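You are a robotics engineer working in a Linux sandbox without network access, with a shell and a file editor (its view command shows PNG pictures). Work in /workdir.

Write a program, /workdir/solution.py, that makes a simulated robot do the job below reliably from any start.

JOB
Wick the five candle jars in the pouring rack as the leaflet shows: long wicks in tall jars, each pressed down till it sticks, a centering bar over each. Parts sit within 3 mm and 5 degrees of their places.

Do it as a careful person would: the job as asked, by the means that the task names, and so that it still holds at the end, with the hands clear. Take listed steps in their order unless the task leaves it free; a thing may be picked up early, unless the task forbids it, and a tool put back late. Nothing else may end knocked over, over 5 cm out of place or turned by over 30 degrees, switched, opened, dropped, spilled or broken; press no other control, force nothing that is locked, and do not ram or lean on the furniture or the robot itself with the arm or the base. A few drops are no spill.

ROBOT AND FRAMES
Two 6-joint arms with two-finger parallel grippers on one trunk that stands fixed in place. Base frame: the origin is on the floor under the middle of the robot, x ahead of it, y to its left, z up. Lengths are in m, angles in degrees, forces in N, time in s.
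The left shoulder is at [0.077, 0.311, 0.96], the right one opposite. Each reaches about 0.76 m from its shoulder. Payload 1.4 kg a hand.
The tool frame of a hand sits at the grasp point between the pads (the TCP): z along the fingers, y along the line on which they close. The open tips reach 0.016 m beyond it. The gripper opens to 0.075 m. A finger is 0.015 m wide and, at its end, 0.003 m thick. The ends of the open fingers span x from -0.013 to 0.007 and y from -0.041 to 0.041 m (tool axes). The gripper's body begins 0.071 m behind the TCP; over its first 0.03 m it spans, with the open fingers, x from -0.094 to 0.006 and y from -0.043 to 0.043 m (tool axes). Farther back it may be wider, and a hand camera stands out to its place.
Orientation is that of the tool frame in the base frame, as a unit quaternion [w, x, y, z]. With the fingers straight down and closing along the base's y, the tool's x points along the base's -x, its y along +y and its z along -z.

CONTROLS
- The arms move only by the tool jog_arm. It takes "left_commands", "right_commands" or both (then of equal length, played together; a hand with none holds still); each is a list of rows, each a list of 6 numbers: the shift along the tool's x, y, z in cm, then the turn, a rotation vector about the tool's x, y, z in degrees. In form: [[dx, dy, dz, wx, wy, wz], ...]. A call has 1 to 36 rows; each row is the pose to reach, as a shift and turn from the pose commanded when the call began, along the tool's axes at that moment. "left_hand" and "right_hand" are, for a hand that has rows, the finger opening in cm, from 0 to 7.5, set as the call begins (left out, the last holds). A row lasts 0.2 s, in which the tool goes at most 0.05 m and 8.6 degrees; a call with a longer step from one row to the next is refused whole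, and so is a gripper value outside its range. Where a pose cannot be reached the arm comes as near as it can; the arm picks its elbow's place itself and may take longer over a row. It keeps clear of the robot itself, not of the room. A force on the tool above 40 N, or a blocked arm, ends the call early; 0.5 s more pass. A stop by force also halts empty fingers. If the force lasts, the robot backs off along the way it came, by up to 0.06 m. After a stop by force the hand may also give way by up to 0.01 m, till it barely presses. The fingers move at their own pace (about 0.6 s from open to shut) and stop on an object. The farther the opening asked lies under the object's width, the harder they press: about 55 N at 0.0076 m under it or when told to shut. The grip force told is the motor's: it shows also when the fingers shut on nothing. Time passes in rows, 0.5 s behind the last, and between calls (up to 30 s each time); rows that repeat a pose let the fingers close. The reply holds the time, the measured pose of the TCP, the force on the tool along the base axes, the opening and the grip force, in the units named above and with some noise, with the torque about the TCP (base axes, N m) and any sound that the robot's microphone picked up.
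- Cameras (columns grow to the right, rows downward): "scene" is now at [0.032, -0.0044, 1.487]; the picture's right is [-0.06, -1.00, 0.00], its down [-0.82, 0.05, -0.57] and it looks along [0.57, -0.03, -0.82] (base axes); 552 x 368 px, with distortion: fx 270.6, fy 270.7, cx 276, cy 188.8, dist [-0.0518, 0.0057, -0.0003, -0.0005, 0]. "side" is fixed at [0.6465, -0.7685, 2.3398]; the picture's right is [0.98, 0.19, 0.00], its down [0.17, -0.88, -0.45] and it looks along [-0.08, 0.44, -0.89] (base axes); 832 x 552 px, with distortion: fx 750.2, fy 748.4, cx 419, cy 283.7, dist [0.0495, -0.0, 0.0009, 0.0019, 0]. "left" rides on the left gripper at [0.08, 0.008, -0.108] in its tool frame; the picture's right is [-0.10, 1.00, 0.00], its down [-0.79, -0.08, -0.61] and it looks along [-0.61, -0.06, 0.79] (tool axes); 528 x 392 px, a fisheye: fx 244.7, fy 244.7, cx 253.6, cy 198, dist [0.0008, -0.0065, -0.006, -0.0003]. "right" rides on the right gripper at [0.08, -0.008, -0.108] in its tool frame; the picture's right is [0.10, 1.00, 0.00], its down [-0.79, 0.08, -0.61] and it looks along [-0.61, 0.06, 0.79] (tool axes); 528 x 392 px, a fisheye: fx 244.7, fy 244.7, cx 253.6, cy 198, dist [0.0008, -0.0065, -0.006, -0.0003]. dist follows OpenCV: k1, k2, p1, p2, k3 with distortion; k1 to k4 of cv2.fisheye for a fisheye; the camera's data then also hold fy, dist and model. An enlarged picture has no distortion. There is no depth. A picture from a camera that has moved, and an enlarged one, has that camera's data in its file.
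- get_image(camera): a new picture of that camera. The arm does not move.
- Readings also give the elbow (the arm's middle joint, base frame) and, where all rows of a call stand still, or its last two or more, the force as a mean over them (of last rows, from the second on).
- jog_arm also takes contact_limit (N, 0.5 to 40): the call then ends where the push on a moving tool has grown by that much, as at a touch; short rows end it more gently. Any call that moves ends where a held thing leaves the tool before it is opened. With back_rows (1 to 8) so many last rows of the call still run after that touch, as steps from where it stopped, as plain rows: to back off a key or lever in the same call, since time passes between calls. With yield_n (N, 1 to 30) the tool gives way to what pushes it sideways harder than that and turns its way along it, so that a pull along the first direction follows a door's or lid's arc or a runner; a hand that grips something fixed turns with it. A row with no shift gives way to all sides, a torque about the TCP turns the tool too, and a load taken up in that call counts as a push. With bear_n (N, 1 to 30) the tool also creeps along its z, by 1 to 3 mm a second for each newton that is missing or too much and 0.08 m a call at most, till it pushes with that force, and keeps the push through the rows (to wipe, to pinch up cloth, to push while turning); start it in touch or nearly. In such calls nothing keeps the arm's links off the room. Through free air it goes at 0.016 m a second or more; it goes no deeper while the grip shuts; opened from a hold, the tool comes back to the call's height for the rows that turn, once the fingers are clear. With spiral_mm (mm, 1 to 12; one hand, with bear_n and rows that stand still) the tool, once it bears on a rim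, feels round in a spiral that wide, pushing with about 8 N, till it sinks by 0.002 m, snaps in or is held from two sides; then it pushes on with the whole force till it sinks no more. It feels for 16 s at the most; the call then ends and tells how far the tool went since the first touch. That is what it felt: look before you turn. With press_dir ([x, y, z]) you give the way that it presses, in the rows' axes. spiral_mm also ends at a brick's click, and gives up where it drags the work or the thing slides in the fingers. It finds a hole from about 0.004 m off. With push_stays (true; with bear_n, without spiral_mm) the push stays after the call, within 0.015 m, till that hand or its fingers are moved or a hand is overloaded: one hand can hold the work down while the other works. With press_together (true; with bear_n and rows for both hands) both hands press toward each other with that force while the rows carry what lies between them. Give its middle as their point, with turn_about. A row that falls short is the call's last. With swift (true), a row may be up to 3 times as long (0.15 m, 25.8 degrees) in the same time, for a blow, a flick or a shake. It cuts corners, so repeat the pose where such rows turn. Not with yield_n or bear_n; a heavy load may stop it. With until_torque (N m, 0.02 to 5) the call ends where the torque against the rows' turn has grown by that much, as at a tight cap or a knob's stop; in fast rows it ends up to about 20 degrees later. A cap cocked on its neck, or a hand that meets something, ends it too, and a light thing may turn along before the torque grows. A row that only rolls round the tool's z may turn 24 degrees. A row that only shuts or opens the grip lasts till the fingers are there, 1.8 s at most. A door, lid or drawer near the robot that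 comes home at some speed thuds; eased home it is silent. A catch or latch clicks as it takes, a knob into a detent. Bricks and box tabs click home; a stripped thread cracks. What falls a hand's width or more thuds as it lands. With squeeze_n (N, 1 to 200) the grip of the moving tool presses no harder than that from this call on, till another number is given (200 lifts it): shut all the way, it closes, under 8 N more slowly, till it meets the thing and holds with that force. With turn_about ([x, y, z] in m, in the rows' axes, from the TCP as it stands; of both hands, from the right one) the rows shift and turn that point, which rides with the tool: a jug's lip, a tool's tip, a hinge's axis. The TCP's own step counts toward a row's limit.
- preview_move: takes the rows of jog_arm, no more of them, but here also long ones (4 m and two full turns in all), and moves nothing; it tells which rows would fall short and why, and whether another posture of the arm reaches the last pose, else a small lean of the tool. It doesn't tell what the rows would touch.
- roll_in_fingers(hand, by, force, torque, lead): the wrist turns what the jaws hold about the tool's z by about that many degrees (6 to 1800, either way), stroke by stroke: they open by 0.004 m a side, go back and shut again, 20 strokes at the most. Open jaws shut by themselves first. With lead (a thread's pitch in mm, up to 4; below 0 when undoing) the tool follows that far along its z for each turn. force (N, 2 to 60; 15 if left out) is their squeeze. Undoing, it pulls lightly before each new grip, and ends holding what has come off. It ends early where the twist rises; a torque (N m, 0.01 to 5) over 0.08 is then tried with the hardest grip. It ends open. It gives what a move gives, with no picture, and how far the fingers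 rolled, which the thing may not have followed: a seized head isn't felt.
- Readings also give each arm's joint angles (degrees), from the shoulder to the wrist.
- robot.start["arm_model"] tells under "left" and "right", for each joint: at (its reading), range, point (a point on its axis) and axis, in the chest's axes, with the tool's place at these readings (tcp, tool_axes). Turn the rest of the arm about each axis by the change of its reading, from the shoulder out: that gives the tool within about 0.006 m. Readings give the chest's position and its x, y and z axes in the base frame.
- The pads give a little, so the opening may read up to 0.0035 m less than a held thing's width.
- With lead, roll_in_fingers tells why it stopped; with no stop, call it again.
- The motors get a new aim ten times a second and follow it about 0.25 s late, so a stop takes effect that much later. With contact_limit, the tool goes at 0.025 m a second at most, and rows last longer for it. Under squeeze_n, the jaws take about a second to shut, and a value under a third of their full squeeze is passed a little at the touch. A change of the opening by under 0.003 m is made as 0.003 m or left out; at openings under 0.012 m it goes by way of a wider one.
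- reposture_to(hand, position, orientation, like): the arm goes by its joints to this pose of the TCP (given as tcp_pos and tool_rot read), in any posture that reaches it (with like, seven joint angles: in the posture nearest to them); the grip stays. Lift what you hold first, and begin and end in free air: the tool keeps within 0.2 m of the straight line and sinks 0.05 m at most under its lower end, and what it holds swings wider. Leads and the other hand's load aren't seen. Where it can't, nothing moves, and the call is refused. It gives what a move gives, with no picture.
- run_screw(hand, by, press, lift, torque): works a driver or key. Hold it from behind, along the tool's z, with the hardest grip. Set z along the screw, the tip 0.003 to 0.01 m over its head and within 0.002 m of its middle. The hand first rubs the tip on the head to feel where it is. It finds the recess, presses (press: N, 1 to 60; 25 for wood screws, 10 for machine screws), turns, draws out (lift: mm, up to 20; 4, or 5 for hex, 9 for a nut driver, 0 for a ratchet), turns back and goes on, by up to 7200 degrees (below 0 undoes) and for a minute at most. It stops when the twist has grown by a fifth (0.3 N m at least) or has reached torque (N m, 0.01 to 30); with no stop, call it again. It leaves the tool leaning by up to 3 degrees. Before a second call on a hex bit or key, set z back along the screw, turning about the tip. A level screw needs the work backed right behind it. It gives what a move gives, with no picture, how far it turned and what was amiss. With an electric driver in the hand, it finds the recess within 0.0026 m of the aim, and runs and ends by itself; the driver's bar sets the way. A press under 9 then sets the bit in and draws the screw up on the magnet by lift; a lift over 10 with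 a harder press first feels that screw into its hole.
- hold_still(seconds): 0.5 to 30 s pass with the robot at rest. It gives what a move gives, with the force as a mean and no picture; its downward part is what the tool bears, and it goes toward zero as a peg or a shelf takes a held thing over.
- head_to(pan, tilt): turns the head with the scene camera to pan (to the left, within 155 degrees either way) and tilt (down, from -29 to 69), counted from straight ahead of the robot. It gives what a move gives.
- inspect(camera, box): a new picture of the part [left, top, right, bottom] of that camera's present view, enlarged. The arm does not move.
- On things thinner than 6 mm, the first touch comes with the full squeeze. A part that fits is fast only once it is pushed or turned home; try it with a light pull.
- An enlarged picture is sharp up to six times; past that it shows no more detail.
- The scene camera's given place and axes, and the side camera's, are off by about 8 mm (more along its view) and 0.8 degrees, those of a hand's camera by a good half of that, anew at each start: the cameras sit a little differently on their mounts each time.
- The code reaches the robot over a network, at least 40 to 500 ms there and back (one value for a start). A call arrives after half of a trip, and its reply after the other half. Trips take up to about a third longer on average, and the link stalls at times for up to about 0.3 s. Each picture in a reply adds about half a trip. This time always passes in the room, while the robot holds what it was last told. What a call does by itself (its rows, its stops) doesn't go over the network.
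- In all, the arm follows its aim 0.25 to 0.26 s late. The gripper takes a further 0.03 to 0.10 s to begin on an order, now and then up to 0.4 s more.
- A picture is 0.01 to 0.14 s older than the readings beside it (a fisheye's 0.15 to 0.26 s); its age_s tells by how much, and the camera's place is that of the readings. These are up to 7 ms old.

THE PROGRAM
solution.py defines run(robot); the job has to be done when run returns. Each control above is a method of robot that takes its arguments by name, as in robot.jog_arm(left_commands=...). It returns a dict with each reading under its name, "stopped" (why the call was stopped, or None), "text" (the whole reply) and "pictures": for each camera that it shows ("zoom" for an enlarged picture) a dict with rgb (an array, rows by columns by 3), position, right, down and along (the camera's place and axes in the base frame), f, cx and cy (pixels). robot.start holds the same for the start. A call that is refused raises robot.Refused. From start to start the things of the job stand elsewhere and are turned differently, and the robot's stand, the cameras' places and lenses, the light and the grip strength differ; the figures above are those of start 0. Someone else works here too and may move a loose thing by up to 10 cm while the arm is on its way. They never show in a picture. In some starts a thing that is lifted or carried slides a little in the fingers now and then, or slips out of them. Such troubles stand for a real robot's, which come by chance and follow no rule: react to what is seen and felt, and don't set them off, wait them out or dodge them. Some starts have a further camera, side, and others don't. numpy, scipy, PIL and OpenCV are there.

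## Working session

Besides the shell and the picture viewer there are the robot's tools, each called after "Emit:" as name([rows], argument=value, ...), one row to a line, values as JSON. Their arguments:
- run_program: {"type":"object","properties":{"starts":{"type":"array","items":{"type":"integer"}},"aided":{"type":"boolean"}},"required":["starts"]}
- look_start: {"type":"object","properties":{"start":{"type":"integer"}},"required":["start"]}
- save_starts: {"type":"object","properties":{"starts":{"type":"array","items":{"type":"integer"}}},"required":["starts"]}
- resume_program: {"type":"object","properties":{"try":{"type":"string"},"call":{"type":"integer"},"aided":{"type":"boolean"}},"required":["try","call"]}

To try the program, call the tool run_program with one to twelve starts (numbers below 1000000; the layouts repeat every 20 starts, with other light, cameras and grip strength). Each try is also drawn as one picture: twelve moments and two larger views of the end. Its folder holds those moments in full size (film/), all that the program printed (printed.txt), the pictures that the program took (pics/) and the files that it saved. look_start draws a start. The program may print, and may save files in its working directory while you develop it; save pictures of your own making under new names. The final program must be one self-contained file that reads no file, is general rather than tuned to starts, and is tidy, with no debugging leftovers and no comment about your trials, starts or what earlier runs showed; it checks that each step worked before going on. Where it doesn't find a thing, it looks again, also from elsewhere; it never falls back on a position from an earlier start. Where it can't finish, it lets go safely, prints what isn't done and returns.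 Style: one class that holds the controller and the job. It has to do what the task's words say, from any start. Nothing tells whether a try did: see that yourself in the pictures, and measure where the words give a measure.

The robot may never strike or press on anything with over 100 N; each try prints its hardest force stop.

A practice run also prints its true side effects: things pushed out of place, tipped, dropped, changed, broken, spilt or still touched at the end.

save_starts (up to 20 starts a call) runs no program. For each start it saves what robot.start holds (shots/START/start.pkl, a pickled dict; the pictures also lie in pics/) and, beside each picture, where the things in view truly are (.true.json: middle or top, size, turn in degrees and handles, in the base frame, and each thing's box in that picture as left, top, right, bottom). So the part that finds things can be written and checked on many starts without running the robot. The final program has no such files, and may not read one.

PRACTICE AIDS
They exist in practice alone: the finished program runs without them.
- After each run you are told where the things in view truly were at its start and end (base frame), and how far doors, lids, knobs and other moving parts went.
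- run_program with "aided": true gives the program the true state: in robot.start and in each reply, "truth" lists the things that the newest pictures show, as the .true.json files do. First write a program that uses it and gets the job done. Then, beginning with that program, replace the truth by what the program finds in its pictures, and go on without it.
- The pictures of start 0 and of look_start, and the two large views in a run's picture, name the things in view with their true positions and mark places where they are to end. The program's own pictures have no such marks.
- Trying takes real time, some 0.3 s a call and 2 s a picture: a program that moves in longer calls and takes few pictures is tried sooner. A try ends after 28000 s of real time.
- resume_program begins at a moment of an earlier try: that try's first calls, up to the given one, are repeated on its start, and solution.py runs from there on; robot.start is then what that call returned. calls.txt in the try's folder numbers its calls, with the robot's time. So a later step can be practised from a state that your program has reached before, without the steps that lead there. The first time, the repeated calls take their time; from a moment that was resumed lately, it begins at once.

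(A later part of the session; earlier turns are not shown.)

Emit:
run_program(starts=[1122,1518,1525,1541,1564,1587,1609,1631,1652,1673,1695,1716])

```text
start 1122: the program ran to its end; ended at 1452 s after 909 calls; force stops 0; side effects: none; picture: runs/026_start1122/film.png
truly, at the start (base frame, m): pouring rack middle [0.495, -0.08, 0.76], turned -90.0 degrees; short candle jar middle [0.634, 0.22, 0.77], turned -124.0 degrees; centering bar middle [0.554, -0.425, 0.757], turned -42.0 degrees; tall candle jar middle [0.281, 0.247, 0.783], turned 139.0 degrees; centering bar middle [0.472, -0.356, 0.757], turned -143.0 degrees; short candle jar middle [0.466, 0.193, 0.774], turned -106.0 degrees; centering bar middle [0.404, -0.434, 0.757], turned -160.0 degrees; tall candle jar middle [0.279, 0.02, 0.783], turned -77.0 degrees; centering bar middle [0.393, -0.353, 0.756], turned 115.0 degrees; short candle jar middle [0.453, 0.337, 0.763], turned 115.0 degrees; centering bar middle [0.319, -0.27, 0.756], turned 61.0 degrees; short wick middle [0.355, 0.07, 0.787], turned -90.0 degrees; long wick middle [0.355, -0.095, 0.796], turned -90.0 degrees; short wick middle [0.355, 0.015, 0.787], turned -90.0 degrees; long wick middle [0.355, -0.15, 0.796], turned -90.0 degrees; short wick middle [0.355, -0.04, 0.787], turned -90.0 degrees
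truly, at the end (base frame, m): pouring rack middle [0.496, -0.081, 0.76], turned -90.0 degrees; short candle jar middle [0.496, 0.075, 0.782], turned -140.0 degrees; centering bar middle [0.495, -0.002, 0.826], turned 0.0 degrees; tall candle jar middle [0.495, -0.002, 0.791], turned 39.0 degrees; centering bar middle [0.495, -0.08, 0.808], turned 0.0 degrees; short candle jar middle [0.496, -0.237, 0.782], turned -176.0 degrees; centering bar middle [0.495, -0.158, 0.826], turned 180.0 degrees; tall candle jar middle [0.495, -0.159, 0.791], turned -126.0 degrees; centering bar middle [0.497, 0.075, 0.808], turned 0.0 degrees; short candle jar middle [0.495, -0.08, 0.782], turned 7.0 degrees; centering bar middle [0.496, -0.236, 0.808], turned 180.0 degrees; short wick middle [0.496, -0.237, 0.8], turned 70.0 degrees; long wick middle [0.495, -0.002, 0.809], turned -26.0 degrees; short wick middle [0.495, -0.08, 0.8], turned 89.0 degrees; long wick middle [0.495, -0.159, 0.809], turned -14.0 degrees; short wick middle [0.496, 0.075, 0.8], turned 85.0 degrees
the short jar is in place at ring 1
the short jar is in place at ring 3
the short jar is in place at ring 5
the tall jar is in place at ring 2
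the tall jar is in place at ring 4
the short wick is in place at ring 1
the short wick is in place at ring 3
the short wick is in place at ring 5
the tall wick is in place at ring 2
the tall wick is in place at ring 4
the bar is in place at ring 1
the bar is in place at ring 3
the bar is in place at ring 5
the bar is in place at ring 2
the bar is in place at ring 4
All five jars are wicked and have their bars.

start 1518: the program ran to its end; ended at 1643 s after 1050 calls; force stops 0; side effects: none; picture: runs/026_start1518/film.png
truly, at the start (base frame, m): pouring rack middle [0.545, -0.08, 0.76], turned -90.0 degrees; short candle jar middle [0.679, 0.265, 0.77], turned -85.0 degrees; centering bar middle [0.351, -0.385, 0.756], turned 127.0 degrees; tall candle jar middle [0.362, 0.285, 0.783], turned -93.0 degrees; centering bar middle [0.557, -0.33, 0.757], turned 103.0 degrees; short candle jar middle [0.328, 0.154, 0.774], turned -126.0 degrees; centering bar middle [0.545, -0.405, 0.757], turned 38.0 degrees; tall candle jar middle [0.431, 0.174, 0.783], turned -90.0 degrees; centering bar middle [0.427, -0.417, 0.756], turned -62.0 degrees; short candle jar middle [0.444, 0.352, 0.763], turned -73.0 degrees; centering bar middle [0.317, -0.306, 0.752], turned -121.0 degrees; short wick middle [0.405, 0.07, 0.787], turned -90.0 degrees; long wick middle [0.405, -0.095, 0.796], turned -90.0 degrees; short wick middle [0.405, 0.015, 0.787], turned -90.0 degrees; long wick middle [0.405, -0.15, 0.796], turned -90.0 degrees; short wick middle [0.405, -0.04, 0.787], turned -90.0 degrees
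truly, at the end (base frame, m): pouring rack middle [0.546, -0.081, 0.76], turned -90.0 degrees; short candle jar middle [0.547, 0.075, 0.782], turned -99.0 degrees; centering bar middle [0.547, 0.075, 0.808], turned 0.0 degrees; tall candle jar middle [0.545, -0.158, 0.791], turned 136.0 degrees; centering bar middle [0.546, -0.157, 0.826], turned 180.0 degrees; short candle jar middle [0.545, -0.236, 0.782], turned -166.0 degrees; centering bar middle [0.545, -0.235, 0.808], turned -1.0 degrees; tall candle jar middle [0.546, -0.002, 0.791], turned -99.0 degrees; centering bar middle [0.547, -0.001, 0.826], turned -1.0 degrees; short candle jar middle [0.546, -0.08, 0.782], turned 144.0 degrees; centering bar middle [0.545, -0.079, 0.808], turned 179.0 degrees; short wick middle [0.547, 0.075, 0.8], turned 33.0 degrees; long wick middle [0.545, -0.158, 0.809], turned -34.0 degrees; short wick middle [0.546, -0.08, 0.8], turned -139.0 degrees; long wick middle [0.546, -0.002, 0.809], turned -42.0 degrees; short wick middle [0.545, -0.236, 0.8], turned 100.0 degrees
the short jar is in place at ring 1
the short jar slipped out of the left hand
the short jar is in place at ring 3
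the short jar is in place at ring 5
the tall jar slipped out of the right hand
the tall jar is in place at ring 2
the tall jar is in place at ring 4
the short wick is in place at ring 1
the short wick is in place at ring 3
the short wick is in place at ring 5
the tall wick is in place at ring 2
the tall wick is in place at ring 4
the bar is in place at ring 1
the bar is in place at ring 3
the bar is in place at ring 5
the bar is in place at ring 2
the bar is in place at ring 4
All five jars are wicked and have their bars.

start 1525: the program ran to its end; ended at 2007 s after 1176 calls; force stops 0; side effects: none; picture: runs/026_start1525/film.png
truly, at the start (base frame, m): pouring rack middle [0.595, 0.07, 0.76], turned -90.0 degrees; short candle jar middle [0.373, 0.433, 0.773], turned -95.0 degrees; centering bar middle [0.643, -0.198, 0.757], turned -38.0 degrees; tall candle jar middle [0.489, 0.38, 0.783], turned -36.0 degrees; centering bar middle [0.597, -0.262, 0.757], turned -34.0 degrees; short candle jar middle [0.645, 0.329, 0.775], turned -54.0 degrees; centering bar middle [0.412, -0.203, 0.756], turned -92.0 degrees; tall candle jar middle [0.354, 0.196, 0.779], turned 109.0 degrees; centering bar middle [0.51, -0.25, 0.757], turned 84.0 degrees; short candle jar middle [0.518, 0.476, 0.763], turned 155.0 degrees; centering bar middle [0.511, -0.135, 0.757], turned -104.0 degrees; short wick middle [0.455, 0.22, 0.787], turned -90.0 degrees; long wick middle [0.455, 0.055, 0.796], turned -90.0 degrees; short wick middle [0.455, 0.165, 0.787], turned -90.0 degrees; long wick middle [0.455, 0.0, 0.796], turned -90.0 degrees; short wick middle [0.455, 0.11, 0.787], turned -90.0 degrees
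truly, at the end (base frame, m): pouring rack middle [0.595, 0.069, 0.76], turned -90.0 degrees; short candle jar middle [0.594, -0.087, 0.782], turned 160.0 degrees; centering bar middle [0.595, -0.008, 0.826], turned 0.0 degrees; tall candle jar middle [0.595, -0.009, 0.791], turned -92.0 degrees; centering bar middle [0.596, 0.147, 0.826], turned 0.0 degrees; short candle jar middle [0.594, 0.225, 0.782], turned -77.0 degrees; centering bar middle [0.595, 0.069, 0.808], turned 0.0 degrees; tall candle jar middle [0.595, 0.147, 0.791], turned 105.0 degrees; centering bar middle [0.595, -0.086, 0.808], turned 0.0 degrees; short candle jar middle [0.594, 0.069, 0.782], turned 141.0 degrees; centering bar middle [0.595, 0.225, 0.808], turned 180.0 degrees; short wick middle [0.594, 0.069, 0.8], turned 173.0 degrees; long wick middle [0.595, 0.147, 0.809], turned -50.0 degrees; short wick middle [0.594, 0.225, 0.8], turned 34.0 degrees; long wick middle [0.594, -0.009, 0.809], turned -28.0 degrees; short wick middle [0.594, -0.087, 0.8], turned -154.0 degrees
the short jar is in place at ring 1
the short jar slipped out of the left hand
the short jar is in place at ring 3
the short jar is in place at ring 5
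the tall jar slipped out of the right hand
the tall jar is in place at ring 2
the tall jar is in place at ring 4
the short wick is in place at ring 1
the short wick is in place at ring 3
the short wick is in place at ring 5
the tall wick is in place at ring 2
the tall wick is in place at ring 4
the bar is in place at ring 1
the bar is in place at ring 3
the bar is in place at ring 5
the bar is in place at ring 2
the bar is not where it was
the bar is in place at ring 4
All five jars are wicked and have their bars.

start 1541: the program ran to its end; ended at 2002 s after 1117 calls; force stops 0; side effects: none; picture: runs/026_start1541/film.png
truly, at the start (base frame, m): pouring rack middle [0.545, -0.08, 0.76], turned -90.0 degrees; short candle jar middle [0.617, 0.286, 0.775], turned -36.0 degrees; centering bar middle [0.622, -0.356, 0.757], turned -56.0 degrees; tall candle jar middle [0.524, 0.351, 0.772], turned 29.0 degrees; centering bar middle [0.513, -0.324, 0.757], turned 37.0 degrees; short candle jar middle [0.484, 0.172, 0.774], turned 36.0 degrees; centering bar middle [0.462, -0.399, 0.757], turned 13.0 degrees; tall candle jar middle [0.364, 0.179, 0.783], turned -84.0 degrees; centering bar middle [0.366, -0.357, 0.756], turned -14.0 degrees; short candle jar middle [0.426, 0.331, 0.763], turned 20.0 degrees; centering bar middle [0.369, -0.207, 0.756], turned 146.0 degrees; short wick middle [0.405, 0.07, 0.787], turned -90.0 degrees; long wick middle [0.405, -0.095, 0.796], turned -90.0 degrees; short wick middle [0.405, 0.015, 0.787], turned -90.0 degrees; long wick middle [0.405, -0.15, 0.796], turned -90.0 degrees; short wick middle [0.405, -0.04, 0.787], turned -90.0 degrees
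truly, at the end (base frame, m): pouring rack middle [0.547, -0.081, 0.76], turned -90.0 degrees; short candle jar middle [0.546, 0.075, 0.782], turned -61.0 degrees; centering bar middle [0.546, -0.002, 0.826], turned 0.0 degrees; tall candle jar middle [0.547, -0.003, 0.791], turned 32.0 degrees; centering bar middle [0.545, -0.08, 0.808], turned 0.0 degrees; short candle jar middle [0.547, -0.237, 0.782], turned 1.0 degrees; centering bar middle [0.547, -0.237, 0.808], turned -1.0 degrees; tall candle jar middle [0.546, -0.16, 0.791], turned 165.0 degrees; centering bar middle [0.546, -0.159, 0.826], turned 0.0 degrees; short candle jar middle [0.546, -0.081, 0.782], turned -104.0 degrees; centering bar middle [0.547, 0.075, 0.808], turned 180.0 degrees; short wick middle [0.546, -0.081, 0.8], turned 19.0 degrees; long wick middle [0.546, -0.16, 0.809], turned 154.0 degrees; short wick middle [0.546, 0.075, 0.8], turned 41.0 degrees; long wick middle [0.547, -0.003, 0.809], turned -150.0 degrees; short wick middle [0.547, -0.237, 0.8], turned -65.0 degrees
the short jar is in place at ring 1
the short jar slipped out of the left hand
the short jar is in place at ring 3
the short jar is in place at ring 5
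the tall jar is in place at ring 2
the tall jar slipped out of the left hand
the tall jar is in place at ring 4
the short wick is in place at ring 1
the short wick is in place at ring 3
the short wick is in place at ring 5
the tall wick is in place at ring 2
the tall wick is in place at ring 4
the bar is in place at ring 1
the bar is in place at ring 3
the bar is in place at ring 5
the bar is in place at ring 2
the bar is in place at ring 4
All five jars are wicked and have their bars.

start 1564: the program ran to its end; ended at 2226 s after 1163 calls; force stops 0; side effects: none; picture: runs/026_start1564/film.png
truly, at the start (base frame, m): pouring rack middle [0.495, 0.07, 0.76], turned -90.0 degrees; short candle jar middle [0.586, 0.467, 0.77], turned 34.0 degrees; centering bar middle [0.497, -0.259, 0.757], turned -18.0 degrees; tall candle jar middle [0.256, 0.424, 0.779], turned -128.0 degrees; centering bar middle [0.493, -0.184, 0.757], turned -115.0 degrees; short candle jar middle [0.511, 0.348, 0.774], turned -91.0 degrees; centering bar middle [0.414, -0.256, 0.757], turned -172.0 degrees; tall candle jar middle [0.286, 0.202, 0.783], turned -10.0 degrees; centering bar middle [0.361, -0.176, 0.756], turned -84.0 degrees; short candle jar middle [0.371, 0.435, 0.774], turned 6.0 degrees; centering bar middle [0.27, 0.071, 0.752], turned 115.0 degrees; short wick middle [0.355, 0.22, 0.787], turned -90.0 degrees; long wick middle [0.355, 0.055, 0.796], turned -90.0 degrees; short wick middle [0.355, 0.165, 0.787], turned -90.0 degrees; long wick middle [0.355, 0.0, 0.796], turned -90.0 degrees; short wick middle [0.355, 0.11, 0.787], turned -90.0 degrees
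truly, at the end (base frame, m): pouring rack middle [0.496, 0.07, 0.76], turned -90.0 degrees; short candle jar middle [0.497, 0.226, 0.782], turned 31.0 degrees; centering bar middle [0.497, 0.149, 0.826], turned -1.0 degrees; tall candle jar middle [0.497, 0.148, 0.791], turned -114.0 degrees; centering bar middle [0.497, 0.227, 0.808], turned 0.0 degrees; short candle jar middle [0.495, -0.086, 0.782], turned -51.0 degrees; centering bar middle [0.495, -0.008, 0.826], turned 180.0 degrees; tall candle jar middle [0.496, -0.008, 0.791], turned 22.0 degrees; centering bar middle [0.495, -0.086, 0.808], turned 180.0 degrees; short candle jar middle [0.497, 0.07, 0.782], turned -72.0 degrees; centering bar middle [0.497, 0.071, 0.808], turned 179.0 degrees; short wick middle [0.497, 0.226, 0.8], turned -28.0 degrees; long wick middle [0.497, 0.148, 0.809], turned -63.0 degrees; short wick middle [0.496, 0.07, 0.8], turned 146.0 degrees; long wick middle [0.495, -0.008, 0.809], turned 3.0 degrees; short wick middle [0.495, -0.086, 0.8], turned 13.0 degrees
the short jar is in place at ring 1
the short jar slipped out of the left hand
the short jar is in place at ring 3
the short jar is in place at ring 5
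the tall jar slipped out of the left hand
the tall jar is in place at ring 2
no hand can bring a tall jar to its place
no hand can bring a tall jar to its place
no hand can bring a tall jar to its place
the tall jar doesn't sit well
the tall jar is in place at ring 4
the short wick is in place at ring 1
the short wick is in place at ring 3
the short wick is in place at ring 5
the tall wick is in place at ring 2
the tall wick is in place at ring 4
the bar is in place at ring 1
the bar is in place at ring 3
the bar is in place at ring 5
the bar is in place at ring 2
the bar is in place at ring 4
All five jars are wicked and have their bars.

start 1587: the program ran to its end; ended at 1718 s after 1068 calls; force stops 0; side effects: none; picture: runs/026_start1587/film.png
truly, at the start (base frame, m): pouring rack middle [0.574, -0.112, 0.761], turned 101.0 degrees; short candle jar middle [0.642, 0.281, 0.775], turned 95.0 degrees; centering bar middle [0.538, -0.378, 0.757], turned 12.0 degrees; tall candle jar middle [0.551, 0.32, 0.778], turned -30.0 degrees; centering bar middle [0.347, -0.342, 0.756], turned -176.0 degrees; short candle jar middle [0.517, 0.184, 0.774], turned -157.0 degrees; centering bar middle [0.529, -0.434, 0.757], turned -139.0 degrees; tall candle jar middle [0.421, 0.151, 0.783], turned 176.0 degrees; centering bar middle [0.458, -0.372, 0.757], turned -26.0 degrees; short candle jar middle [0.339, 0.258, 0.774], turned 26.0 degrees; centering bar middle [0.289, 0.054, 0.746], turned 96.0 degrees; short wick middle [0.405, 0.07, 0.787], turned -90.0 degrees; long wick middle [0.405, -0.095, 0.796], turned -90.0 degrees; short wick middle [0.405, 0.015, 0.787], turned -90.0 degrees; long wick middle [0.405, -0.15, 0.796], turned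 -90.0 degrees; short wick middle [0.405, -0.04, 0.787], turned -90.0 degrees
truly, at the end (base frame, m): pouring rack middle [0.575, -0.113, 0.76], turned 101.0 degrees; short candle jar middle [0.544, 0.04, 0.782], turned 76.0 degrees; centering bar middle [0.543, 0.041, 0.808], turned 11.0 degrees; tall candle jar middle [0.59, -0.19, 0.792], turned -171.0 degrees; centering bar middle [0.606, -0.266, 0.808], turned -169.0 degrees; short candle jar middle [0.575, -0.113, 0.782], turned -153.0 degrees; centering bar middle [0.591, -0.189, 0.826], turned -169.0 degrees; tall candle jar middle [0.559, -0.036, 0.791], turned 175.0 degrees; centering bar middle [0.576, -0.114, 0.808], turned 12.0 degrees; short candle jar middle [0.605, -0.266, 0.783], turned -26.0 degrees; centering bar middle [0.559, -0.037, 0.826], turned 11.0 degrees; short wick middle [0.605, -0.266, 0.801], turned -50.0 degrees; long wick middle [0.59, -0.19, 0.81], turned 150.0 degrees; short wick middle [0.575, -0.113, 0.801], turned -172.0 degrees; long wick middle [0.559, -0.036, 0.81], turned -1.0 degrees; short wick middle [0.544, 0.04, 0.8], turned 8.0 degrees
the short jar is in place at ring 1
the short jar slipped out of the left hand
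the short jar is in place at ring 3
the short jar is in place at ring 5
the tall jar slipped out of the right hand
the tall jar is in place at ring 2
the tall jar is in place at ring 4
the short wick is in place at ring 1
the short wick is in place at ring 3
the short wick is in place at ring 5
the tall wick is in place at ring 2
the tall wick is in place at ring 4
the bar is in place at ring 1
the bar is in place at ring 3
the bar is in place at ring 5
the bar is in place at ring 2
the bar is in place at ring 4
All five jars are wicked and have their bars.

start 1609: the program ran to its end; ended at 3067 s after 1332 calls; force stops 0; side effects: none; picture: runs/026_start1609/film.png
truly, at the start (base frame, m): pouring rack middle [0.445, 0.02, 0.76], turned -90.0 degrees; short candle jar middle [0.46, 0.329, 0.774], turned 87.0 degrees; centering bar middle [0.534, -0.254, 0.757], turned 21.0 degrees; tall candle jar middle [0.379, 0.316, 0.783], turned -7.0 degrees; centering bar middle [0.441, -0.277, 0.757], turned -166.0 degrees; short candle jar middle [0.529, 0.183, 0.775], turned -77.0 degrees; centering bar middle [0.325, -0.264, 0.756], turned -96.0 degrees; tall candle jar middle [0.237, 0.047, 0.783], turned 153.0 degrees; centering bar middle [0.27, -0.291, 0.756], turned -87.0 degrees; short candle jar middle [0.429, 0.423, 0.769], turned 158.0 degrees; centering bar middle [0.282, -0.194, 0.756], turned -19.0 degrees; short wick middle [0.305, 0.17, 0.787], turned -90.0 degrees; long wick middle [0.305, 0.005, 0.796], turned -90.0 degrees; short wick middle [0.305, 0.115, 0.787], turned -90.0 degrees; long wick middle [0.305, -0.05, 0.796], turned -90.0 degrees; short wick middle [0.305, 0.06, 0.787], turned -90.0 degrees
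truly, at the end (base frame, m): pouring rack middle [0.446, 0.02, 0.76], turned -90.0 degrees; short candle jar middle [0.446, 0.02, 0.782], turned -55.0 degrees; centering bar middle [0.534, -0.254, 0.757], turned 21.0 degrees; tall candle jar middle [0.445, -0.058, 0.791], turned -47.0 degrees; centering bar middle [0.445, -0.135, 0.808], turned 180.0 degrees; short candle jar middle [0.446, 0.176, 0.782], turned -92.0 degrees; centering bar middle [0.325, -0.264, 0.756], turned -96.0 degrees; tall candle jar middle [0.447, 0.098, 0.791], turned -102.0 degrees; centering bar middle [0.27, -0.291, 0.756], turned -87.0 degrees; short candle jar middle [0.445, -0.136, 0.782], turned 37.0 degrees; centering bar middle [0.282, -0.194, 0.756], turned -19.0 degrees; short wick middle [0.446, 0.02, 0.8], turned -87.0 degrees; long wick middle [0.447, 0.098, 0.809], turned 78.0 degrees; short wick middle [0.445, -0.136, 0.8], turned -125.0 degrees; long wick middle [0.445, -0.058, 0.809], turned 151.0 degrees; short wick middle [0.446, 0.176, 0.8], turned -61.0 degrees
the short jar is in place at ring 1
the short jar slipped out of the left hand
the short jar is in place at ring 3
the short jar is in place at ring 5
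the tall jar is in place at ring 2
the tall jar slipped out of the left hand
the tall jar is in place at ring 4
the short wick is in place at ring 1
the short wick is in place at ring 3
the short wick can't be put down as it is held
the short wick is in place at ring 5
the tall wick is in place at ring 2
the tall wick doesn't sit well
the tall jar is not as it should be
the tall jar at ring 4 is out of place
the tall jar is in place at ring 4
the tall wick is not where it was
a tall wick was not found
a tall wick was not found
the bar is in place at ring 1
Traceback (most recent call last):
  File "solution.py", line 2514, in go
    try:s.work()
        ~~~~~~^^
  File "solution.py", line 2347, in work
    self.put_right()
    ~~~~~~~~~~~~~~^^
  File "solution.py", line 2407, in <lambda>
    old=getattr(CandleWicker,name);setattr(CandleWicker,name,lambda s,*a,**k:f(old,s,*a,**k))
                                                                             ~^^^^^^^^^^^^^^
  File "solution.py", line 2490, in _
    if sum(s.failures.values())>DEV_FAILS or time.time()-_t0>DEV_TIME:raise KeyError('dev cap')
                                                                      ^^^^^^^^^^^^^^^^^^^^^^^^^
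KeyError: 'dev cap'

Not done: wick at ring 4, bar at ring 2, bar at ring 3, bar at ring 4, bar at ring 5

start 1631: the program ran to its end; ended at 2373 s after 1235 calls; force stops 0; side effects: none; picture: runs/026_start1631/film.png
truly, at the start (base frame, m): pouring rack middle [0.491, 0.02, 0.761], turned -99.0 degrees; short candle jar middle [0.518, 0.383, 0.775], turned 70.0 degrees; centering bar middle [0.533, -0.237, 0.757], turned -43.0 degrees; tall candle jar middle [0.356, 0.317, 0.783], turned -90.0 degrees; centering bar middle [0.435, -0.27, 0.757], turned -90.0 degrees; short candle jar middle [0.49, 0.265, 0.775], turned -90.0 degrees; centering bar middle [0.374, -0.28, 0.757], turned -135.0 degrees; tall candle jar middle [0.247, 0.176, 0.783], turned -141.0 degrees; centering bar middle [0.274, -0.282, 0.756], turned -147.0 degrees; short candle jar middle [0.294, 0.381, 0.774], turned -90.0 degrees; centering bar middle [0.354, -0.199, 0.757], turned -81.0 degrees; short wick middle [0.305, 0.17, 0.787], turned -90.0 degrees; long wick middle [0.305, 0.005, 0.796], turned -90.0 degrees; short wick middle [0.305, 0.115, 0.787], turned -90.0 degrees; long wick middle [0.305, -0.05, 0.796], turned -90.0 degrees; short wick middle [0.305, 0.06, 0.787], turned -90.0 degrees
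truly, at the end (base frame, m): pouring rack middle [0.493, 0.019, 0.761], turned -100.0 degrees; short candle jar middle [0.492, 0.02, 0.783], turned 55.0 degrees; centering bar middle [0.504, 0.095, 0.826], turned -10.0 degrees; tall candle jar middle [0.505, 0.096, 0.792], turned -62.0 degrees; centering bar middle [0.465, -0.134, 0.808], turned -9.0 degrees; short candle jar middle [0.466, -0.134, 0.782], turned -94.0 degrees; centering bar middle [0.518, 0.173, 0.808], turned 170.0 degrees; tall candle jar middle [0.479, -0.057, 0.792], turned -90.0 degrees; centering bar middle [0.479, -0.056, 0.826], turned -10.0 degrees; short candle jar middle [0.519, 0.173, 0.783], turned 150.0 degrees; centering bar middle [0.493, 0.02, 0.808], turned -10.0 degrees; short wick middle [0.518, 0.173, 0.801], turned -99.0 degrees; long wick middle [0.505, 0.096, 0.81], turned 99.0 degrees; short wick middle [0.492, 0.02, 0.801], turned 1.0 degrees; long wick middle [0.479, -0.057, 0.81], turned 136.0 degrees; short wick middle [0.466, -0.134, 0.801], turned 76.0 degrees
the short jar is in place at ring 1
the short jar slipped out of the left hand
a short jar was not found
the short jar is in place at ring 3
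the tall jar is in place at ring 2
the tall jar slipped out of the left hand
the tall jar is in place at ring 4
a short jar was not found
the short wick is in place at ring 1
the short wick is in place at ring 3
the tall wick is in place at ring 2
the tall wick is in place at ring 4
the short jar is in place at ring 5
the short wick is in place at ring 5
the bar is in place at ring 1
the bar is in place at ring 3
the bar is in place at ring 5
the bar is in place at ring 2
the bar is in place at ring 4
All five jars are wicked and have their bars.

start 1652: the program ran to its end; ended at 1451 s after 908 calls; force stops 0; side effects: none; picture: runs/026_start1652/film.png
truly, at the start (base frame, m): pouring rack middle [0.507, -0.017, 0.761], turned 92.0 degrees; short candle jar middle [0.418, 0.426, 0.768], turned 107.0 degrees; centering bar middle [0.47, -0.284, 0.757], turned -100.0 degrees; tall candle jar middle [0.52, 0.441, 0.773], turned -48.0 degrees; centering bar middle [0.382, -0.323, 0.757], turned -109.0 degrees; short candle jar middle [0.21, 0.298, 0.771], turned 18.0 degrees; centering bar middle [0.353, -0.24, 0.757], turned -63.0 degrees; tall candle jar middle [0.323, 0.277, 0.783], turned 101.0 degrees; centering bar middle [0.282, -0.292, 0.756], turned -122.0 degrees; short candle jar middle [0.479, 0.32, 0.775], turned -88.0 degrees; centering bar middle [0.409, 0.111, 0.757], turned -149.0 degrees; short wick middle [0.305, 0.17, 0.787], turned -90.0 degrees; long wick middle [0.305, 0.005, 0.796], turned -90.0 degrees; short wick middle [0.305, 0.115, 0.787], turned -90.0 degrees; long wick middle [0.305, -0.05, 0.796], turned -90.0 degrees; short wick middle [0.305, 0.06, 0.787], turned -90.0 degrees
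truly, at the end (base frame, m): pouring rack middle [0.507, -0.017, 0.761], turned 92.0 degrees; short candle jar middle [0.511, -0.174, 0.783], turned -26.0 degrees; centering bar middle [0.51, -0.174, 0.808], turned -179.0 degrees; tall candle jar middle [0.505, 0.061, 0.792], turned -88.0 degrees; centering bar middle [0.505, 0.062, 0.826], turned -178.0 degrees; short candle jar middle [0.503, 0.138, 0.783], turned 35.0 degrees; centering bar middle [0.509, -0.094, 0.826], turned -179.0 degrees; tall candle jar middle [0.509, -0.095, 0.792], turned 98.0 degrees; centering bar middle [0.506, -0.018, 0.808], turned -178.0 degrees; short candle jar middle [0.506, -0.018, 0.783], turned -4.0 degrees; centering bar middle [0.503, 0.139, 0.808], turned -179.0 degrees; short wick middle [0.503, 0.138, 0.801], turned 102.0 degrees; long wick middle [0.509, -0.095, 0.81], turned 14.0 degrees; short wick middle [0.506, -0.018, 0.801], turned -108.0 degrees; long wick middle [0.505, 0.061, 0.81], turned -51.0 degrees; short wick middle [0.511, -0.174, 0.801], turned -100.0 degrees
the short jar is in place at ring 1
the short jar is in place at ring 3
the left hand doesn't get to its place
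the short jar slipped out of the left hand
the short jar is in place at ring 5
the tall jar is in place at ring 2
the tall jar slipped out of the left hand
the tall jar is in place at ring 4
the short wick is in place at ring 1
the short wick is in place at ring 3
the short wick is in place at ring 5
the tall wick is in place at ring 2
the tall wick is in place at ring 4
the bar is in place at ring 1
the bar is in place at ring 3
the bar is in place at ring 5
the bar is in place at ring 2
the bar is in place at ring 4
All five jars are wicked and have their bars.

start 1673: the program ran to its end; ended at 1610 s after 1042 calls; force stops 0; side effects: none; picture: runs/026_start1673/film.png
truly, at the start (base frame, m): pouring rack middle [0.445, 0.02, 0.76], turned -90.0 degrees; short candle jar middle [0.395, 0.391, 0.774], turned 93.0 degrees; centering bar middle [0.483, -0.255, 0.757], turned -99.0 degrees; tall candle jar middle [0.283, 0.449, 0.772], turned -91.0 degrees; centering bar middle [0.381, -0.322, 0.757], turned 20.0 degrees; short candle jar middle [0.415, 0.284, 0.774], turned -25.0 degrees; centering bar middle [0.373, -0.223, 0.757], turned 146.0 degrees; tall candle jar middle [0.239, 0.136, 0.783], turned 87.0 degrees; centering bar middle [0.292, -0.331, 0.756], turned 23.0 degrees; short candle jar middle [0.503, 0.426, 0.769], turned 88.0 degrees; centering bar middle [0.22, -0.27, 0.753], turned -66.0 degrees; short wick middle [0.305, 0.17, 0.787], turned -90.0 degrees; long wick middle [0.305, 0.005, 0.796], turned -90.0 degrees; short wick middle [0.305, 0.115, 0.787], turned -90.0 degrees; long wick middle [0.305, -0.05, 0.796], turned -90.0 degrees; short wick middle [0.305, 0.06, 0.787], turned -90.0 degrees
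truly, at the end (base frame, m): pouring rack middle [0.445, 0.02, 0.76], turned -90.0 degrees; short candle jar middle [0.445, 0.176, 0.782], turned 71.0 degrees; centering bar middle [0.445, 0.021, 0.808], turned 0.0 degrees; tall candle jar middle [0.444, -0.058, 0.791], turned 156.0 degrees; centering bar middle [0.443, -0.057, 0.826], turned -180.0 degrees; short candle jar middle [0.445, 0.02, 0.782], turned -110.0 degrees; centering bar middle [0.445, -0.134, 0.808], turned -180.0 degrees; tall candle jar middle [0.444, 0.098, 0.791], turned 73.0 degrees; centering bar middle [0.445, 0.175, 0.808], turned -180.0 degrees; short candle jar middle [0.445, -0.135, 0.782], turned -46.0 degrees; centering bar middle [0.445, 0.099, 0.826], turned 180.0 degrees; short wick middle [0.445, 0.176, 0.8], turned 4.0 degrees; long wick middle [0.444, 0.098, 0.809], turned -13.0 degrees; short wick middle [0.445, 0.02, 0.8], turned 70.0 degrees; long wick middle [0.444, -0.058, 0.809], turned 116.0 degrees; short wick middle [0.445, -0.135, 0.8], turned 85.0 degrees
the short jar is in place at ring 1
the short jar slipped out of the left hand
the short jar is in place at ring 3
the short jar is in place at ring 5
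the tall jar is in place at ring 2
the tall jar slipped out of the left hand
the tall jar is not where it was
the tall jar is in place at ring 4
the short wick is in place at ring 1
the short wick is in place at ring 3
the short wick is in place at ring 5
the tall wick is in place at ring 2
the tall wick is in place at ring 4
the bar is in place at ring 1
the bar is in place at ring 3
the bar is in place at ring 5
the bar is in place at ring 2
the bar is in place at ring 4
All five jars are wicked and have their bars.

start 1695: the program ran to its end; ended at 1467 s after 912 calls; force stops 0; side effects: none; picture: runs/026_start1695/film.png
truly, at the start (base frame, m): pouring rack middle [0.445, -0.08, 0.76], turned -90.0 degrees; short candle jar middle [0.302, 0.229, 0.774], turned 90.0 degrees; centering bar middle [0.328, -0.432, 0.756], turned 3.0 degrees; tall candle jar middle [0.399, 0.354, 0.772], turned 21.0 degrees; centering bar middle [0.283, -0.333, 0.756], turned -122.0 degrees; short candle jar middle [0.529, 0.028, 0.775], turned -20.0 degrees; centering bar middle [0.406, -0.405, 0.757], turned -123.0 degrees; tall candle jar middle [0.362, 0.163, 0.783], turned 79.0 degrees; centering bar middle [0.53, -0.426, 0.757], turned -124.0 degrees; short candle jar middle [0.283, 0.354, 0.763], turned -161.0 degrees; centering bar middle [0.24, -0.138, 0.756], turned -77.0 degrees; short wick middle [0.305, 0.07, 0.787], turned -90.0 degrees; long wick middle [0.305, -0.095, 0.796], turned -90.0 degrees; short wick middle [0.305, 0.015, 0.787], turned -90.0 degrees; long wick middle [0.305, -0.15, 0.796], turned -90.0 degrees; short wick middle [0.305, -0.04, 0.787], turned -90.0 degrees
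truly, at the end (base frame, m): pouring rack middle [0.445, -0.08, 0.76], turned -90.0 degrees; short candle jar middle [0.445, 0.077, 0.782], turned -92.0 degrees; centering bar middle [0.444, 0.077, 0.808], turned -180.0 degrees; tall candle jar middle [0.446, -0.002, 0.791], turned -25.0 degrees; centering bar middle [0.445, -0.236, 0.808], turned 180.0 degrees; short candle jar middle [0.445, -0.236, 0.782], turned -50.0 degrees; centering bar middle [0.444, -0.079, 0.808], turned 0.0 degrees; tall candle jar middle [0.445, -0.158, 0.791], turned 70.0 degrees; centering bar middle [0.446, -0.002, 0.826], turned -180.0 degrees; short candle jar middle [0.445, -0.08, 0.782], turned -93.0 degrees; centering bar middle [0.445, -0.158, 0.826], turned -180.0 degrees; short wick middle [0.445, 0.077, 0.8], turned -95.0 degrees; long wick middle [0.444, -0.158, 0.809], turned -43.0 degrees; short wick middle [0.445, -0.08, 0.8], turned 110.0 degrees; long wick middle [0.446, -0.002, 0.809], turned 3.0 degrees; short wick middle [0.445, -0.236, 0.8], turned 111.0 degrees
the short jar slipped out of the right hand
the short jar is in place at ring 1
the short jar is in place at ring 3
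the short jar is in place at ring 5
the tall jar is in place at ring 2
the tall jar slipped out of the left hand
the tall jar is in place at ring 4
the short wick is in place at ring 1
the short wick is in place at ring 3
the short wick is in place at ring 5
the tall wick is in place at ring 2
the tall wick is in place at ring 4
the bar is in place at ring 1
the bar is in place at ring 3
the bar is in place at ring 5
the bar is in place at ring 2
the bar is in place at ring 4
All five jars are wicked and have their bars.

start 1716: the program ran to its end; ended at 1704 s after 1145 calls; force stops 0; side effects: none; picture: runs/026_start1716/film.png
truly, at the start (base frame, m): pouring rack middle [0.595, 0.02, 0.76], turned -90.0 degrees; short candle jar middle [0.658, 0.415, 0.77], turned -57.0 degrees; centering bar middle [0.663, -0.223, 0.757], turned 37.0 degrees; tall candle jar middle [0.468, 0.35, 0.783], turned 170.0 degrees; centering bar middle [0.42, -0.299, 0.756], turned -89.0 degrees; short candle jar middle [0.681, 0.029, 0.775], turned 125.0 degrees; centering bar middle [0.625, -0.303, 0.757], turned 21.0 degrees; tall candle jar middle [0.482, 0.269, 0.783], turned -139.0 degrees; centering bar middle [0.554, -0.237, 0.757], turned -122.0 degrees; short candle jar middle [0.46, 0.438, 0.763], turned 47.0 degrees; centering bar middle [0.414, -0.021, 0.756], turned 71.0 degrees; short wick middle [0.455, 0.17, 0.787], turned -90.0 degrees; long wick middle [0.455, 0.005, 0.796], turned -90.0 degrees; short wick middle [0.455, 0.115, 0.787], turned -90.0 degrees; long wick middle [0.455, -0.05, 0.796], turned -90.0 degrees; short wick middle [0.455, 0.06, 0.787], turned -90.0 degrees
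truly, at the end (base frame, m): pouring rack middle [0.593, 0.019, 0.76], turned -91.0 degrees; short candle jar middle [0.593, 0.019, 0.782], turned -155.0 degrees; centering bar middle [0.594, 0.098, 0.826], turned -1.0 degrees; tall candle jar middle [0.593, -0.059, 0.791], turned 58.0 degrees; centering bar middle [0.595, 0.176, 0.808], turned 179.0 degrees; short candle jar middle [0.595, 0.175, 0.782], turned 132.0 degrees; centering bar middle [0.593, -0.059, 0.826], turned 0.0 degrees; tall candle jar middle [0.594, 0.098, 0.791], turned -126.0 degrees; centering bar middle [0.59, -0.137, 0.808], turned 179.0 degrees; short candle jar middle [0.591, -0.137, 0.782], turned 33.0 degrees; centering bar middle [0.594, 0.019, 0.808], turned 179.0 degrees; short wick middle [0.595, 0.175, 0.8], turned -1.0 degrees; long wick middle [0.593, -0.059, 0.809], turned -20.0 degrees; short wick middle [0.593, 0.019, 0.8], turned -11.0 degrees; long wick middle [0.594, 0.098, 0.809], turned -5.0 degrees; short wick middle [0.591, -0.137, 0.8], turned -95.0 degrees
the short jar slipped out of the left hand
the short jar is in place at ring 1
the short jar is in place at ring 3
the short jar is in place at ring 5
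the tall jar slipped out of the left hand
the tall jar is in place at ring 2
the tall jar is in place at ring 4
the short wick is in place at ring 1
the short wick is in place at ring 3
the short wick is in place at ring 5
the tall wick is in place at ring 2
the tall wick is in place at ring 4
the bar is in place at ring 1
the bar is in place at ring 3
the bar is in place at ring 5
the bar doesn't sit well
the bar is in place at ring 2
the bar is in place at ring 4
All five jars are wicked and have their bars.
```

```bash
cd /workdir; f=runs/026_start1609/out.txt; n=$(grep -n "^FILL wick 3" $f | head -1 | cut -d: -f1); sed -n "$n,\$p" $f | grep -v "^    jog\|^      err\|BEAR_DOWN\|TRAVEL\|PARK\|look_over" | cut -c1-175 | head -150
```

```text
FILL wick 3 [3895s t1960]
  PLAN left tall wick at (297.8 9.4 749.9) t0.1 y146.6 cost 0.2 width 3 tool (295.5 10.9 836.5) head-33 lean10 side-0  1s
  PICK  [3895s t1960]
    view 299 left f1543 grain 0.008 call 905
      reconsider tall wick (297.8 9.4 749.9) t0.1 y146.6 ['70/0.94', '58/0.89']
      tall wick: True q0.94/s2/v1.00 d (-0.0 0.0 0.0) (0.0 0.0 0.0) now (297.8 9.4 749.9) t0.0 y146.6
    view 300 left f1555 grain 0.008 call 908
      tall wick: True q0.92/s1/v1.00 d (0.0 0.0 0.0) (0.0 0.0 0.0) now (297.8 9.4 749.9) t0.0 y146.6
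    view 301 left f1570 grain 0.008 call 911
      tall wick: True q0.96/s2/v1.00 d (-0.0 -0.0 0.0) (0.0 0.0 0.0) now (297.8 9.4 749.9) t0.0 y146.6
  -> pick True
  INSERT left 3 [3916s t1982]
  LIFT left [3916s t1982]
    view 302 left f1570 grain 0.008 call 915
      tall wick: True q0.94/s0/v0.62 d (-0.1 0.3 -0.1) (0.0 0.2 0.0) now (295.5 12.7 771.1) t1.1 y146.7
  BRING tall wick rise -13.7 0.0780 [3921s t1984]
    view 303 left f1078 grain 0.016 call 918
      tall jar: True q0.87/s6/v0.82 d (0.4 0.3 0.0) (0.1 -0.0 -0.1) now (438.3 102.6 757.8) t0.1 y118.9
      tall wick: True q0.92/s2/v0.63 d (0.0 -0.0 0.1) (-0.2 0.1 -0.0) now (436.1 100.7 845.4) t0.8 y60.3
  POST_WATCH tall wick rise 78.0 0.0600 [3932s t1991]
    view 304 right f835 grain 0.022 call 922
      tall jar: True q0.60/s6/v0.67 d (-0.1 0.2 0.0) (0.0 -0.1 0.0) now (438.2 102.8 757.8) t0.0 y118.9
      tall wick: True q0.66/s29/v0.80 q0.69/s4/v0.83 d (0.9 0.0 0.1) (0.4 0.1 -0.0) now (435.3 100.9 845.5) t0.6 y60.3
    view 305 left f1068 grain 0.016 call 923
      tall jar: True q0.87/s1/v0.82 d (0.0 0.0 0.0) (0.0 0.0 -0.0) now (438.2 102.8 757.8) t0.1 y118.9
      tall wick: True q0.91/s9/v0.62 d (-0.6 0.1 0.1) (-0.3 -0.0 0.0) now (436.2 101.4 845.7) t0.8 y60.3
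  SEAT_PART tall wick rise 78.0 3 0.0030 0 [3953s t2002]
  SINK tall wick rise 78.0 0.0100 0.0100 0.0015 [3953s t2002]
  -> sink True risen 7.5
    view 306 right f1201 grain 0.020 call 934
      tall jar: True q0.69/s4/v0.65 d (-0.0 0.0 0.0) (-0.0 -0.1 0.0) now (438.1 102.8 757.8) t0.0 y118.9
      tall wick: None q0.59/s1/v0.14 d (0.0 0.0 0.0) (0.0 0.0 0.0) now (437.5 104.1 771.2) t0.4 y59.9
    view 307 left f1230 grain 0.016 call 935
      tall jar: True q0.92/s1/v0.69 d (0.1 -0.0 0.0) (0.0 0.0 -0.0) now (438.2 102.8 757.8) t0.1 y118.9
      tall wick: True q0.92/s1/v0.44 d (-0.0 -0.0 0.0) (-0.2 0.0 0.0) now (438.8 104.1 770.8) t0.4 y59.9
  SINK tall wick rise 4.4 -0.0000 0.0040 0.0012 [3984s t2020]
  -> sink True risen 0.5
  PRESS_HOME tall wick rise -5.1 [4001s t2027]
       TEXT heard: snap
  -> press_home None risen -0.7
  -> seat_part True risen -0.7
  RELEASE left [4044s t2037]
  BACK_OFF left [4051s t2039]
    view 308 right f1214 grain 0.019 call 948
      tall jar: True q0.66/s6/v0.65 d (0.7 0.0 -0.0) (-0.0 -0.0 -0.1) now (438.9 102.8 757.8) t0.1 y118.8
      tall wick: True q0.56/s0/v0.30 q0.60/s3/v0.30 q0.66/s11/v0.29 d (1.5 -2.0 -3.9) (11.3 -0.9 -0.0) now (439.7 101.6 759.1) t11.6 y59.8
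    view 309 left f1413 grain 0.015 call 949
      tall jar: True q0.93/s2/v0.75 d (0.1 -0.2 0.0) (0.0 0.0 -0.0) now (439.0 102.7 757.8) t0.1 y118.8
      tall wick: True q0.51/s5/v0.32 q0.74/s7/v0.53 d (-0.2 1.7 -8.9) (-9.6 -0.6 -0.3) now (439.5 103.4 750.1) t2.3 y60.2
  CHECK_WAY_UP tall wick [4059s t2040]
  SITS tall wick 3 False [13.66  2.32]
  CONFIRM  2 [4059s t2040]
    view 310 left f772 grain 0.015 call 952
      tall jar: True q0.84/s1/v0.80 d (0.1 0.0 -0.0) (-0.0 -0.0 -0.0) now (439.1 102.7 757.8) t0.1 y118.8
      tall wick: True q0.68/s5/v0.56 q0.75/s4/v0.58 d (1.0 1.3 0.3) (0.7 -0.9 -0.0) now (440.6 104.6 750.4) t3.5 y60.2
    view 311 right f791 grain 0.019 call 956
      tall jar: True q0.69/s3/v0.73 d (-0.0 0.0 0.1) (-0.0 0.0 -0.0) now (439.1 102.7 757.9) t0.1 y118.7
      tall wick: True q0.59/s11/v0.35 q0.63/s13/v0.38 q0.71/s20/v0.37 d (0.3 1.1 2.1) (-4.5 3.7 -0.0) now (441.0 105.8 752.4) t2.3 y60.1
  -> confirm [ True  True]
  SITS tall wick 3 False [11.82  2.32]
FAILURE ('wick', 3) RuntimeError("the tall wick doesn't sit well") insert:2224 < fill:2255 < work:2353
PRINT the tall wick doesn't sit well
CHECKPOINT 956 call 956
  BACK_OFF left [4080s t2061]
CHECK_STATION 3 [4080s t2061]
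  CONFIRM  1 [4080s t2061]
    view 312 left f763 grain 0.018 call 959
      rack: True q0.74/s2/v0.25 q0.74/s1/v0.25 d (-0.1 -0.1 0.0) (-0.0 0.0 0.1) now (439.1 24.6 749.7) t0.1 y90.0
      tall jar: True q0.76/s4/v0.75 d (0.2 -0.0 0.1) (0.0 0.0 0.0) now (439.1 102.6 757.9) t0.1 y118.8
  -> confirm [ True  True]
  SITS tall jar 3 True [0.29 0.04]
  SITS tall jar 3 True [0.29 0.04]
  -> check_station True
FILL wick 3 [4092s t2073]
  PLAN left tall wick at (441.0 105.6 752.5) t2.4 y60.1 cost 1.0 width 3 tool (441.5 105.8 838.8) head60 lean7 side0  1s
  PICK  [4093s t2073]
    view 313 left f1531 grain 0.017 call 962
      reconsider tall wick (441.0 105.6 752.5) t2.4 y60.1 ['38/0.92', '28/0.87']
      tall wick: True q0.93/s4/v0.58 d (0.3 0.6 2.3) (1.9 -1.0 -0.0) now (441.3 106.2 754.8) t0.3 y60.1
    view 314 left f1552 grain 0.018 call 965
      tall wick: True q0.93/s5/v0.58 d (-0.1 -0.3 -0.5) (-0.2 0.2 0.0) now (441.2 105.9 754.2) t0.6 y60.1
    view 315 left f1411 grain 0.019 call 969
      tall wick: True q0.92/s12/v0.57 d (-0.2 -0.4 1.6) (0.2 -0.2 -0.0) now (441.0 105.5 755.8) t0.4 y60.1
  -> pick True
  INSERT left 3 [4126s t2095]
  LIFT left [4126s t2095]
    view 316 left f1442 grain 0.018 call 974
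      tall wick: True q0.66/s3/v0.63 q0.65/s3/v0.60 d (-0.2 0.2 0.1) (-1.1 1.8 0.0) now (440.6 105.9 832.5) t3.0 y60.2
  BRING tall wick rise -7.9 0.0780 [4138s t2098]
    view 317 left f921 grain 0.016 call 977
      tall jar: False q0.22/s2/v0.82 q0.22/s6/v0.83 q0.22/s4/v0.96 d (0.0 0.0 0.0) (0.0 0.0 0.0) now (439.2 102.5 758.0) t0.1 y118.8
      tall wick: False q0.60/s5/v0.65 q0.63/s5/v0.69 d (0.0 0.0 0.0) (0.0 0.0 0.0) now (438.9 103.6 843.5) t0.9 y75.0
    view 318 left f700 grain 0.016 call 978
  FIND_IN_HAND tall wick True (0.8 2.6 4.5 -2.0 0.4 -0.1)
FAILURE ('wick', 3) RuntimeError('the tall jar is not as it should be') watch:2042 < bring:2054 < insert:2202 < fill:2255 < work:2353
PRINT the tall jar is not as it should be
CHECKPOINT 978 call 978
  EMPTY_HAND left [4172s t2103]
  LIFT left [4172s t2103]
    view 319 left f1258 grain 0.018 call 980
      tall wick: False q0.61/s9/v0.58 q0.64/s1/v0.58 d (0.0 0.0 0.0) (0.0 0.0 0.0) now (439.4 105.8 873.7) t2.3 y75.0
    view 320 left f714 grain 0.016 call 981
  FIND_IN_HAND tall wick False (-0.0 0.3 -0.3 0.0 0.1 0.0)
  PUT_DOWN left (276.4 -59.1 750.0) t0.0 y0.0 [4212s t2124]
  BRING tall wick rise 123.4 0.0200 [4212s t2124]
    view 321 left f1258 grain 0.014 call 983
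      tall wick: False q0.55/s1/v0.57 q0.56/s1/v0.53 d (0.0 0.0 0.0) (0.0 0.0 0.0) now (277.8 -59.7 772.2) t0.3 y0.3
    view 322 left f714 grain 0.010 call 984
  FIND_IN_HAND tall wick True (0.8 -0.5 -10.3 -1.3 -11.1 -3.3)
    view 323 left f1558 grain 0.016 call 988
      tall wick: True q0.74/s1/v0.74 q0.73/s4/v0.68 d (-0.4 0.0 1.4) (0.0 0.1 0.0) now (278.5 -60.5 772.5) t0.7 y-0.2
  SINK tall wick rise 20.0 0.0080 0.0060 0.0020 [4269s t2151]
  -> sink True risen 6.5
  SINK tall wick rise 8.0 -0.0150 0.0040 [4279s t2157]
  -> sink False risen -6.1
    slid 5.1
  RELEASE left [4309s t2166]
  BACK_OFF left [4320s t2168]
    view 324 left f1538 grain 0.013 call 1002
      tall wick: True q0.81/s9/v1.00 d (-2.3 0.9 -0.5) (0.5 -1.8 0.0) now (275.0 -60.8 748.5) t2.1 y0.0
  BACK_OFF left [4324s t2170]
CHECK_STATION 3 [4327s t2173]
  CONFIRM  1 [4327s t2173]
    view 325 left f806 grain 0.012 call 1006
      rack: True q0.80/s5/v0.21 d (0.2 0.2 0.0) (0.0 -0.0 0.1) now (439.1 24.9 749.6) t0.1 y90.1
      tall jar: False q0.23/s6/v0.78 q0.27/s1/v0.79 q0.36/s9/v0.88 d (0.0 0.0 0.0) (0.0 0.0 0.0) now (439.2 102.8 757.9) t0.1 y118.9
    view 326 right f762 grain 0.015 call 1009
      rack: True q0.69/s0/v0.25 q0.69/s0/v0.25 d (0.0 0.0 -0.0) (-0.0 0.0 0.0) now (439.1 24.9 749.6) t0.1 y90.1
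      tall jar: False q0.22/s1/v0.74 q0.26/s2/v0.75 q0.30/s13/v0.87 d (0.0 0.0 0.0) (0.0 0.0 0.0) now (439.2 102.8 757.9) t0.1 y118.9
    view 327 left f810 grain 0.017 call 1012
      rack: True q0.70/s4/v0.24 q0.70/s2/v0.24 d (-0.1 -0.1 0.0) (-0.0 0.0 -0.0) now (439.0 24.8 749.6) t0.1 y90.0
      tall jar: False q0.23/s0/v0.74 q0.27/s3/v0.77 q0.28/s14/v0.84 d (0.0 0.0 0.0) (0.0 0.0 0.0) now (439.2 102.7 757.9) t0.1 y118.9
    view 328 right f745 grain 0.017 call 1015
      rack: True q0.69/s1/v0.20 q0.69/s0/v0.20 d (-0.0 0.0 -0.0) (-0.0 -0.0 0.0) now (439.0 24.8 749.6) t0.1 y90.1
      tall jar: False q0.22/s7/v0.75 q0.27/s11/v0.82 q0.35/s14/v0.91 d (0.0 0.0 0.0) (0.0 0.0 0.0) now (439.1 102.7 757.9) t0.1 y118.9
  -> confirm [ True False]
  SITS tall jar 3 True [0.3  0.05]
PRINT the tall jar at ring 4 is out of place
  LOSE tall jar [4377s t2215]
  FORGET tall jar [4377s t2215]
  -> check_station False
  SEARCH_PATCH (439.1 102.7 750.0) ['tall jar'] 1 [4377s]
    view 329 left f346 grain 0.019 call 1017
      rack: True q0.72/s5/v0.51 d (-0.1 -0.1 0.0) (0.0 0.0 -0.0) now (438.9 24.7 749.6) t0.1 y90.0
    view 330 left f1199 grain 0.012 call 1018
    ENTER tall jar 0.61 (273.4 -62.1 749.9) t0.0 y-48.2
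  VERIFY tall jar [4391s t2223]
    view 331 right f702 grain 0.011 call 1020
      tall jar: True q0.78/s3/v0.99 d (-0.1 0.7 0.1) (-0.0 -0.1 0.0) now (273.3 -61.4 750.0) t0.1 y-48.2
    view 332 right f1328 grain 0.012 call 1021
```

```bash
cd /workdir; export OMP_NUM_THREADS=1; python dev/vw.py 026_start1609 307 308 309 310 311 313
```

```text
(no output)
```

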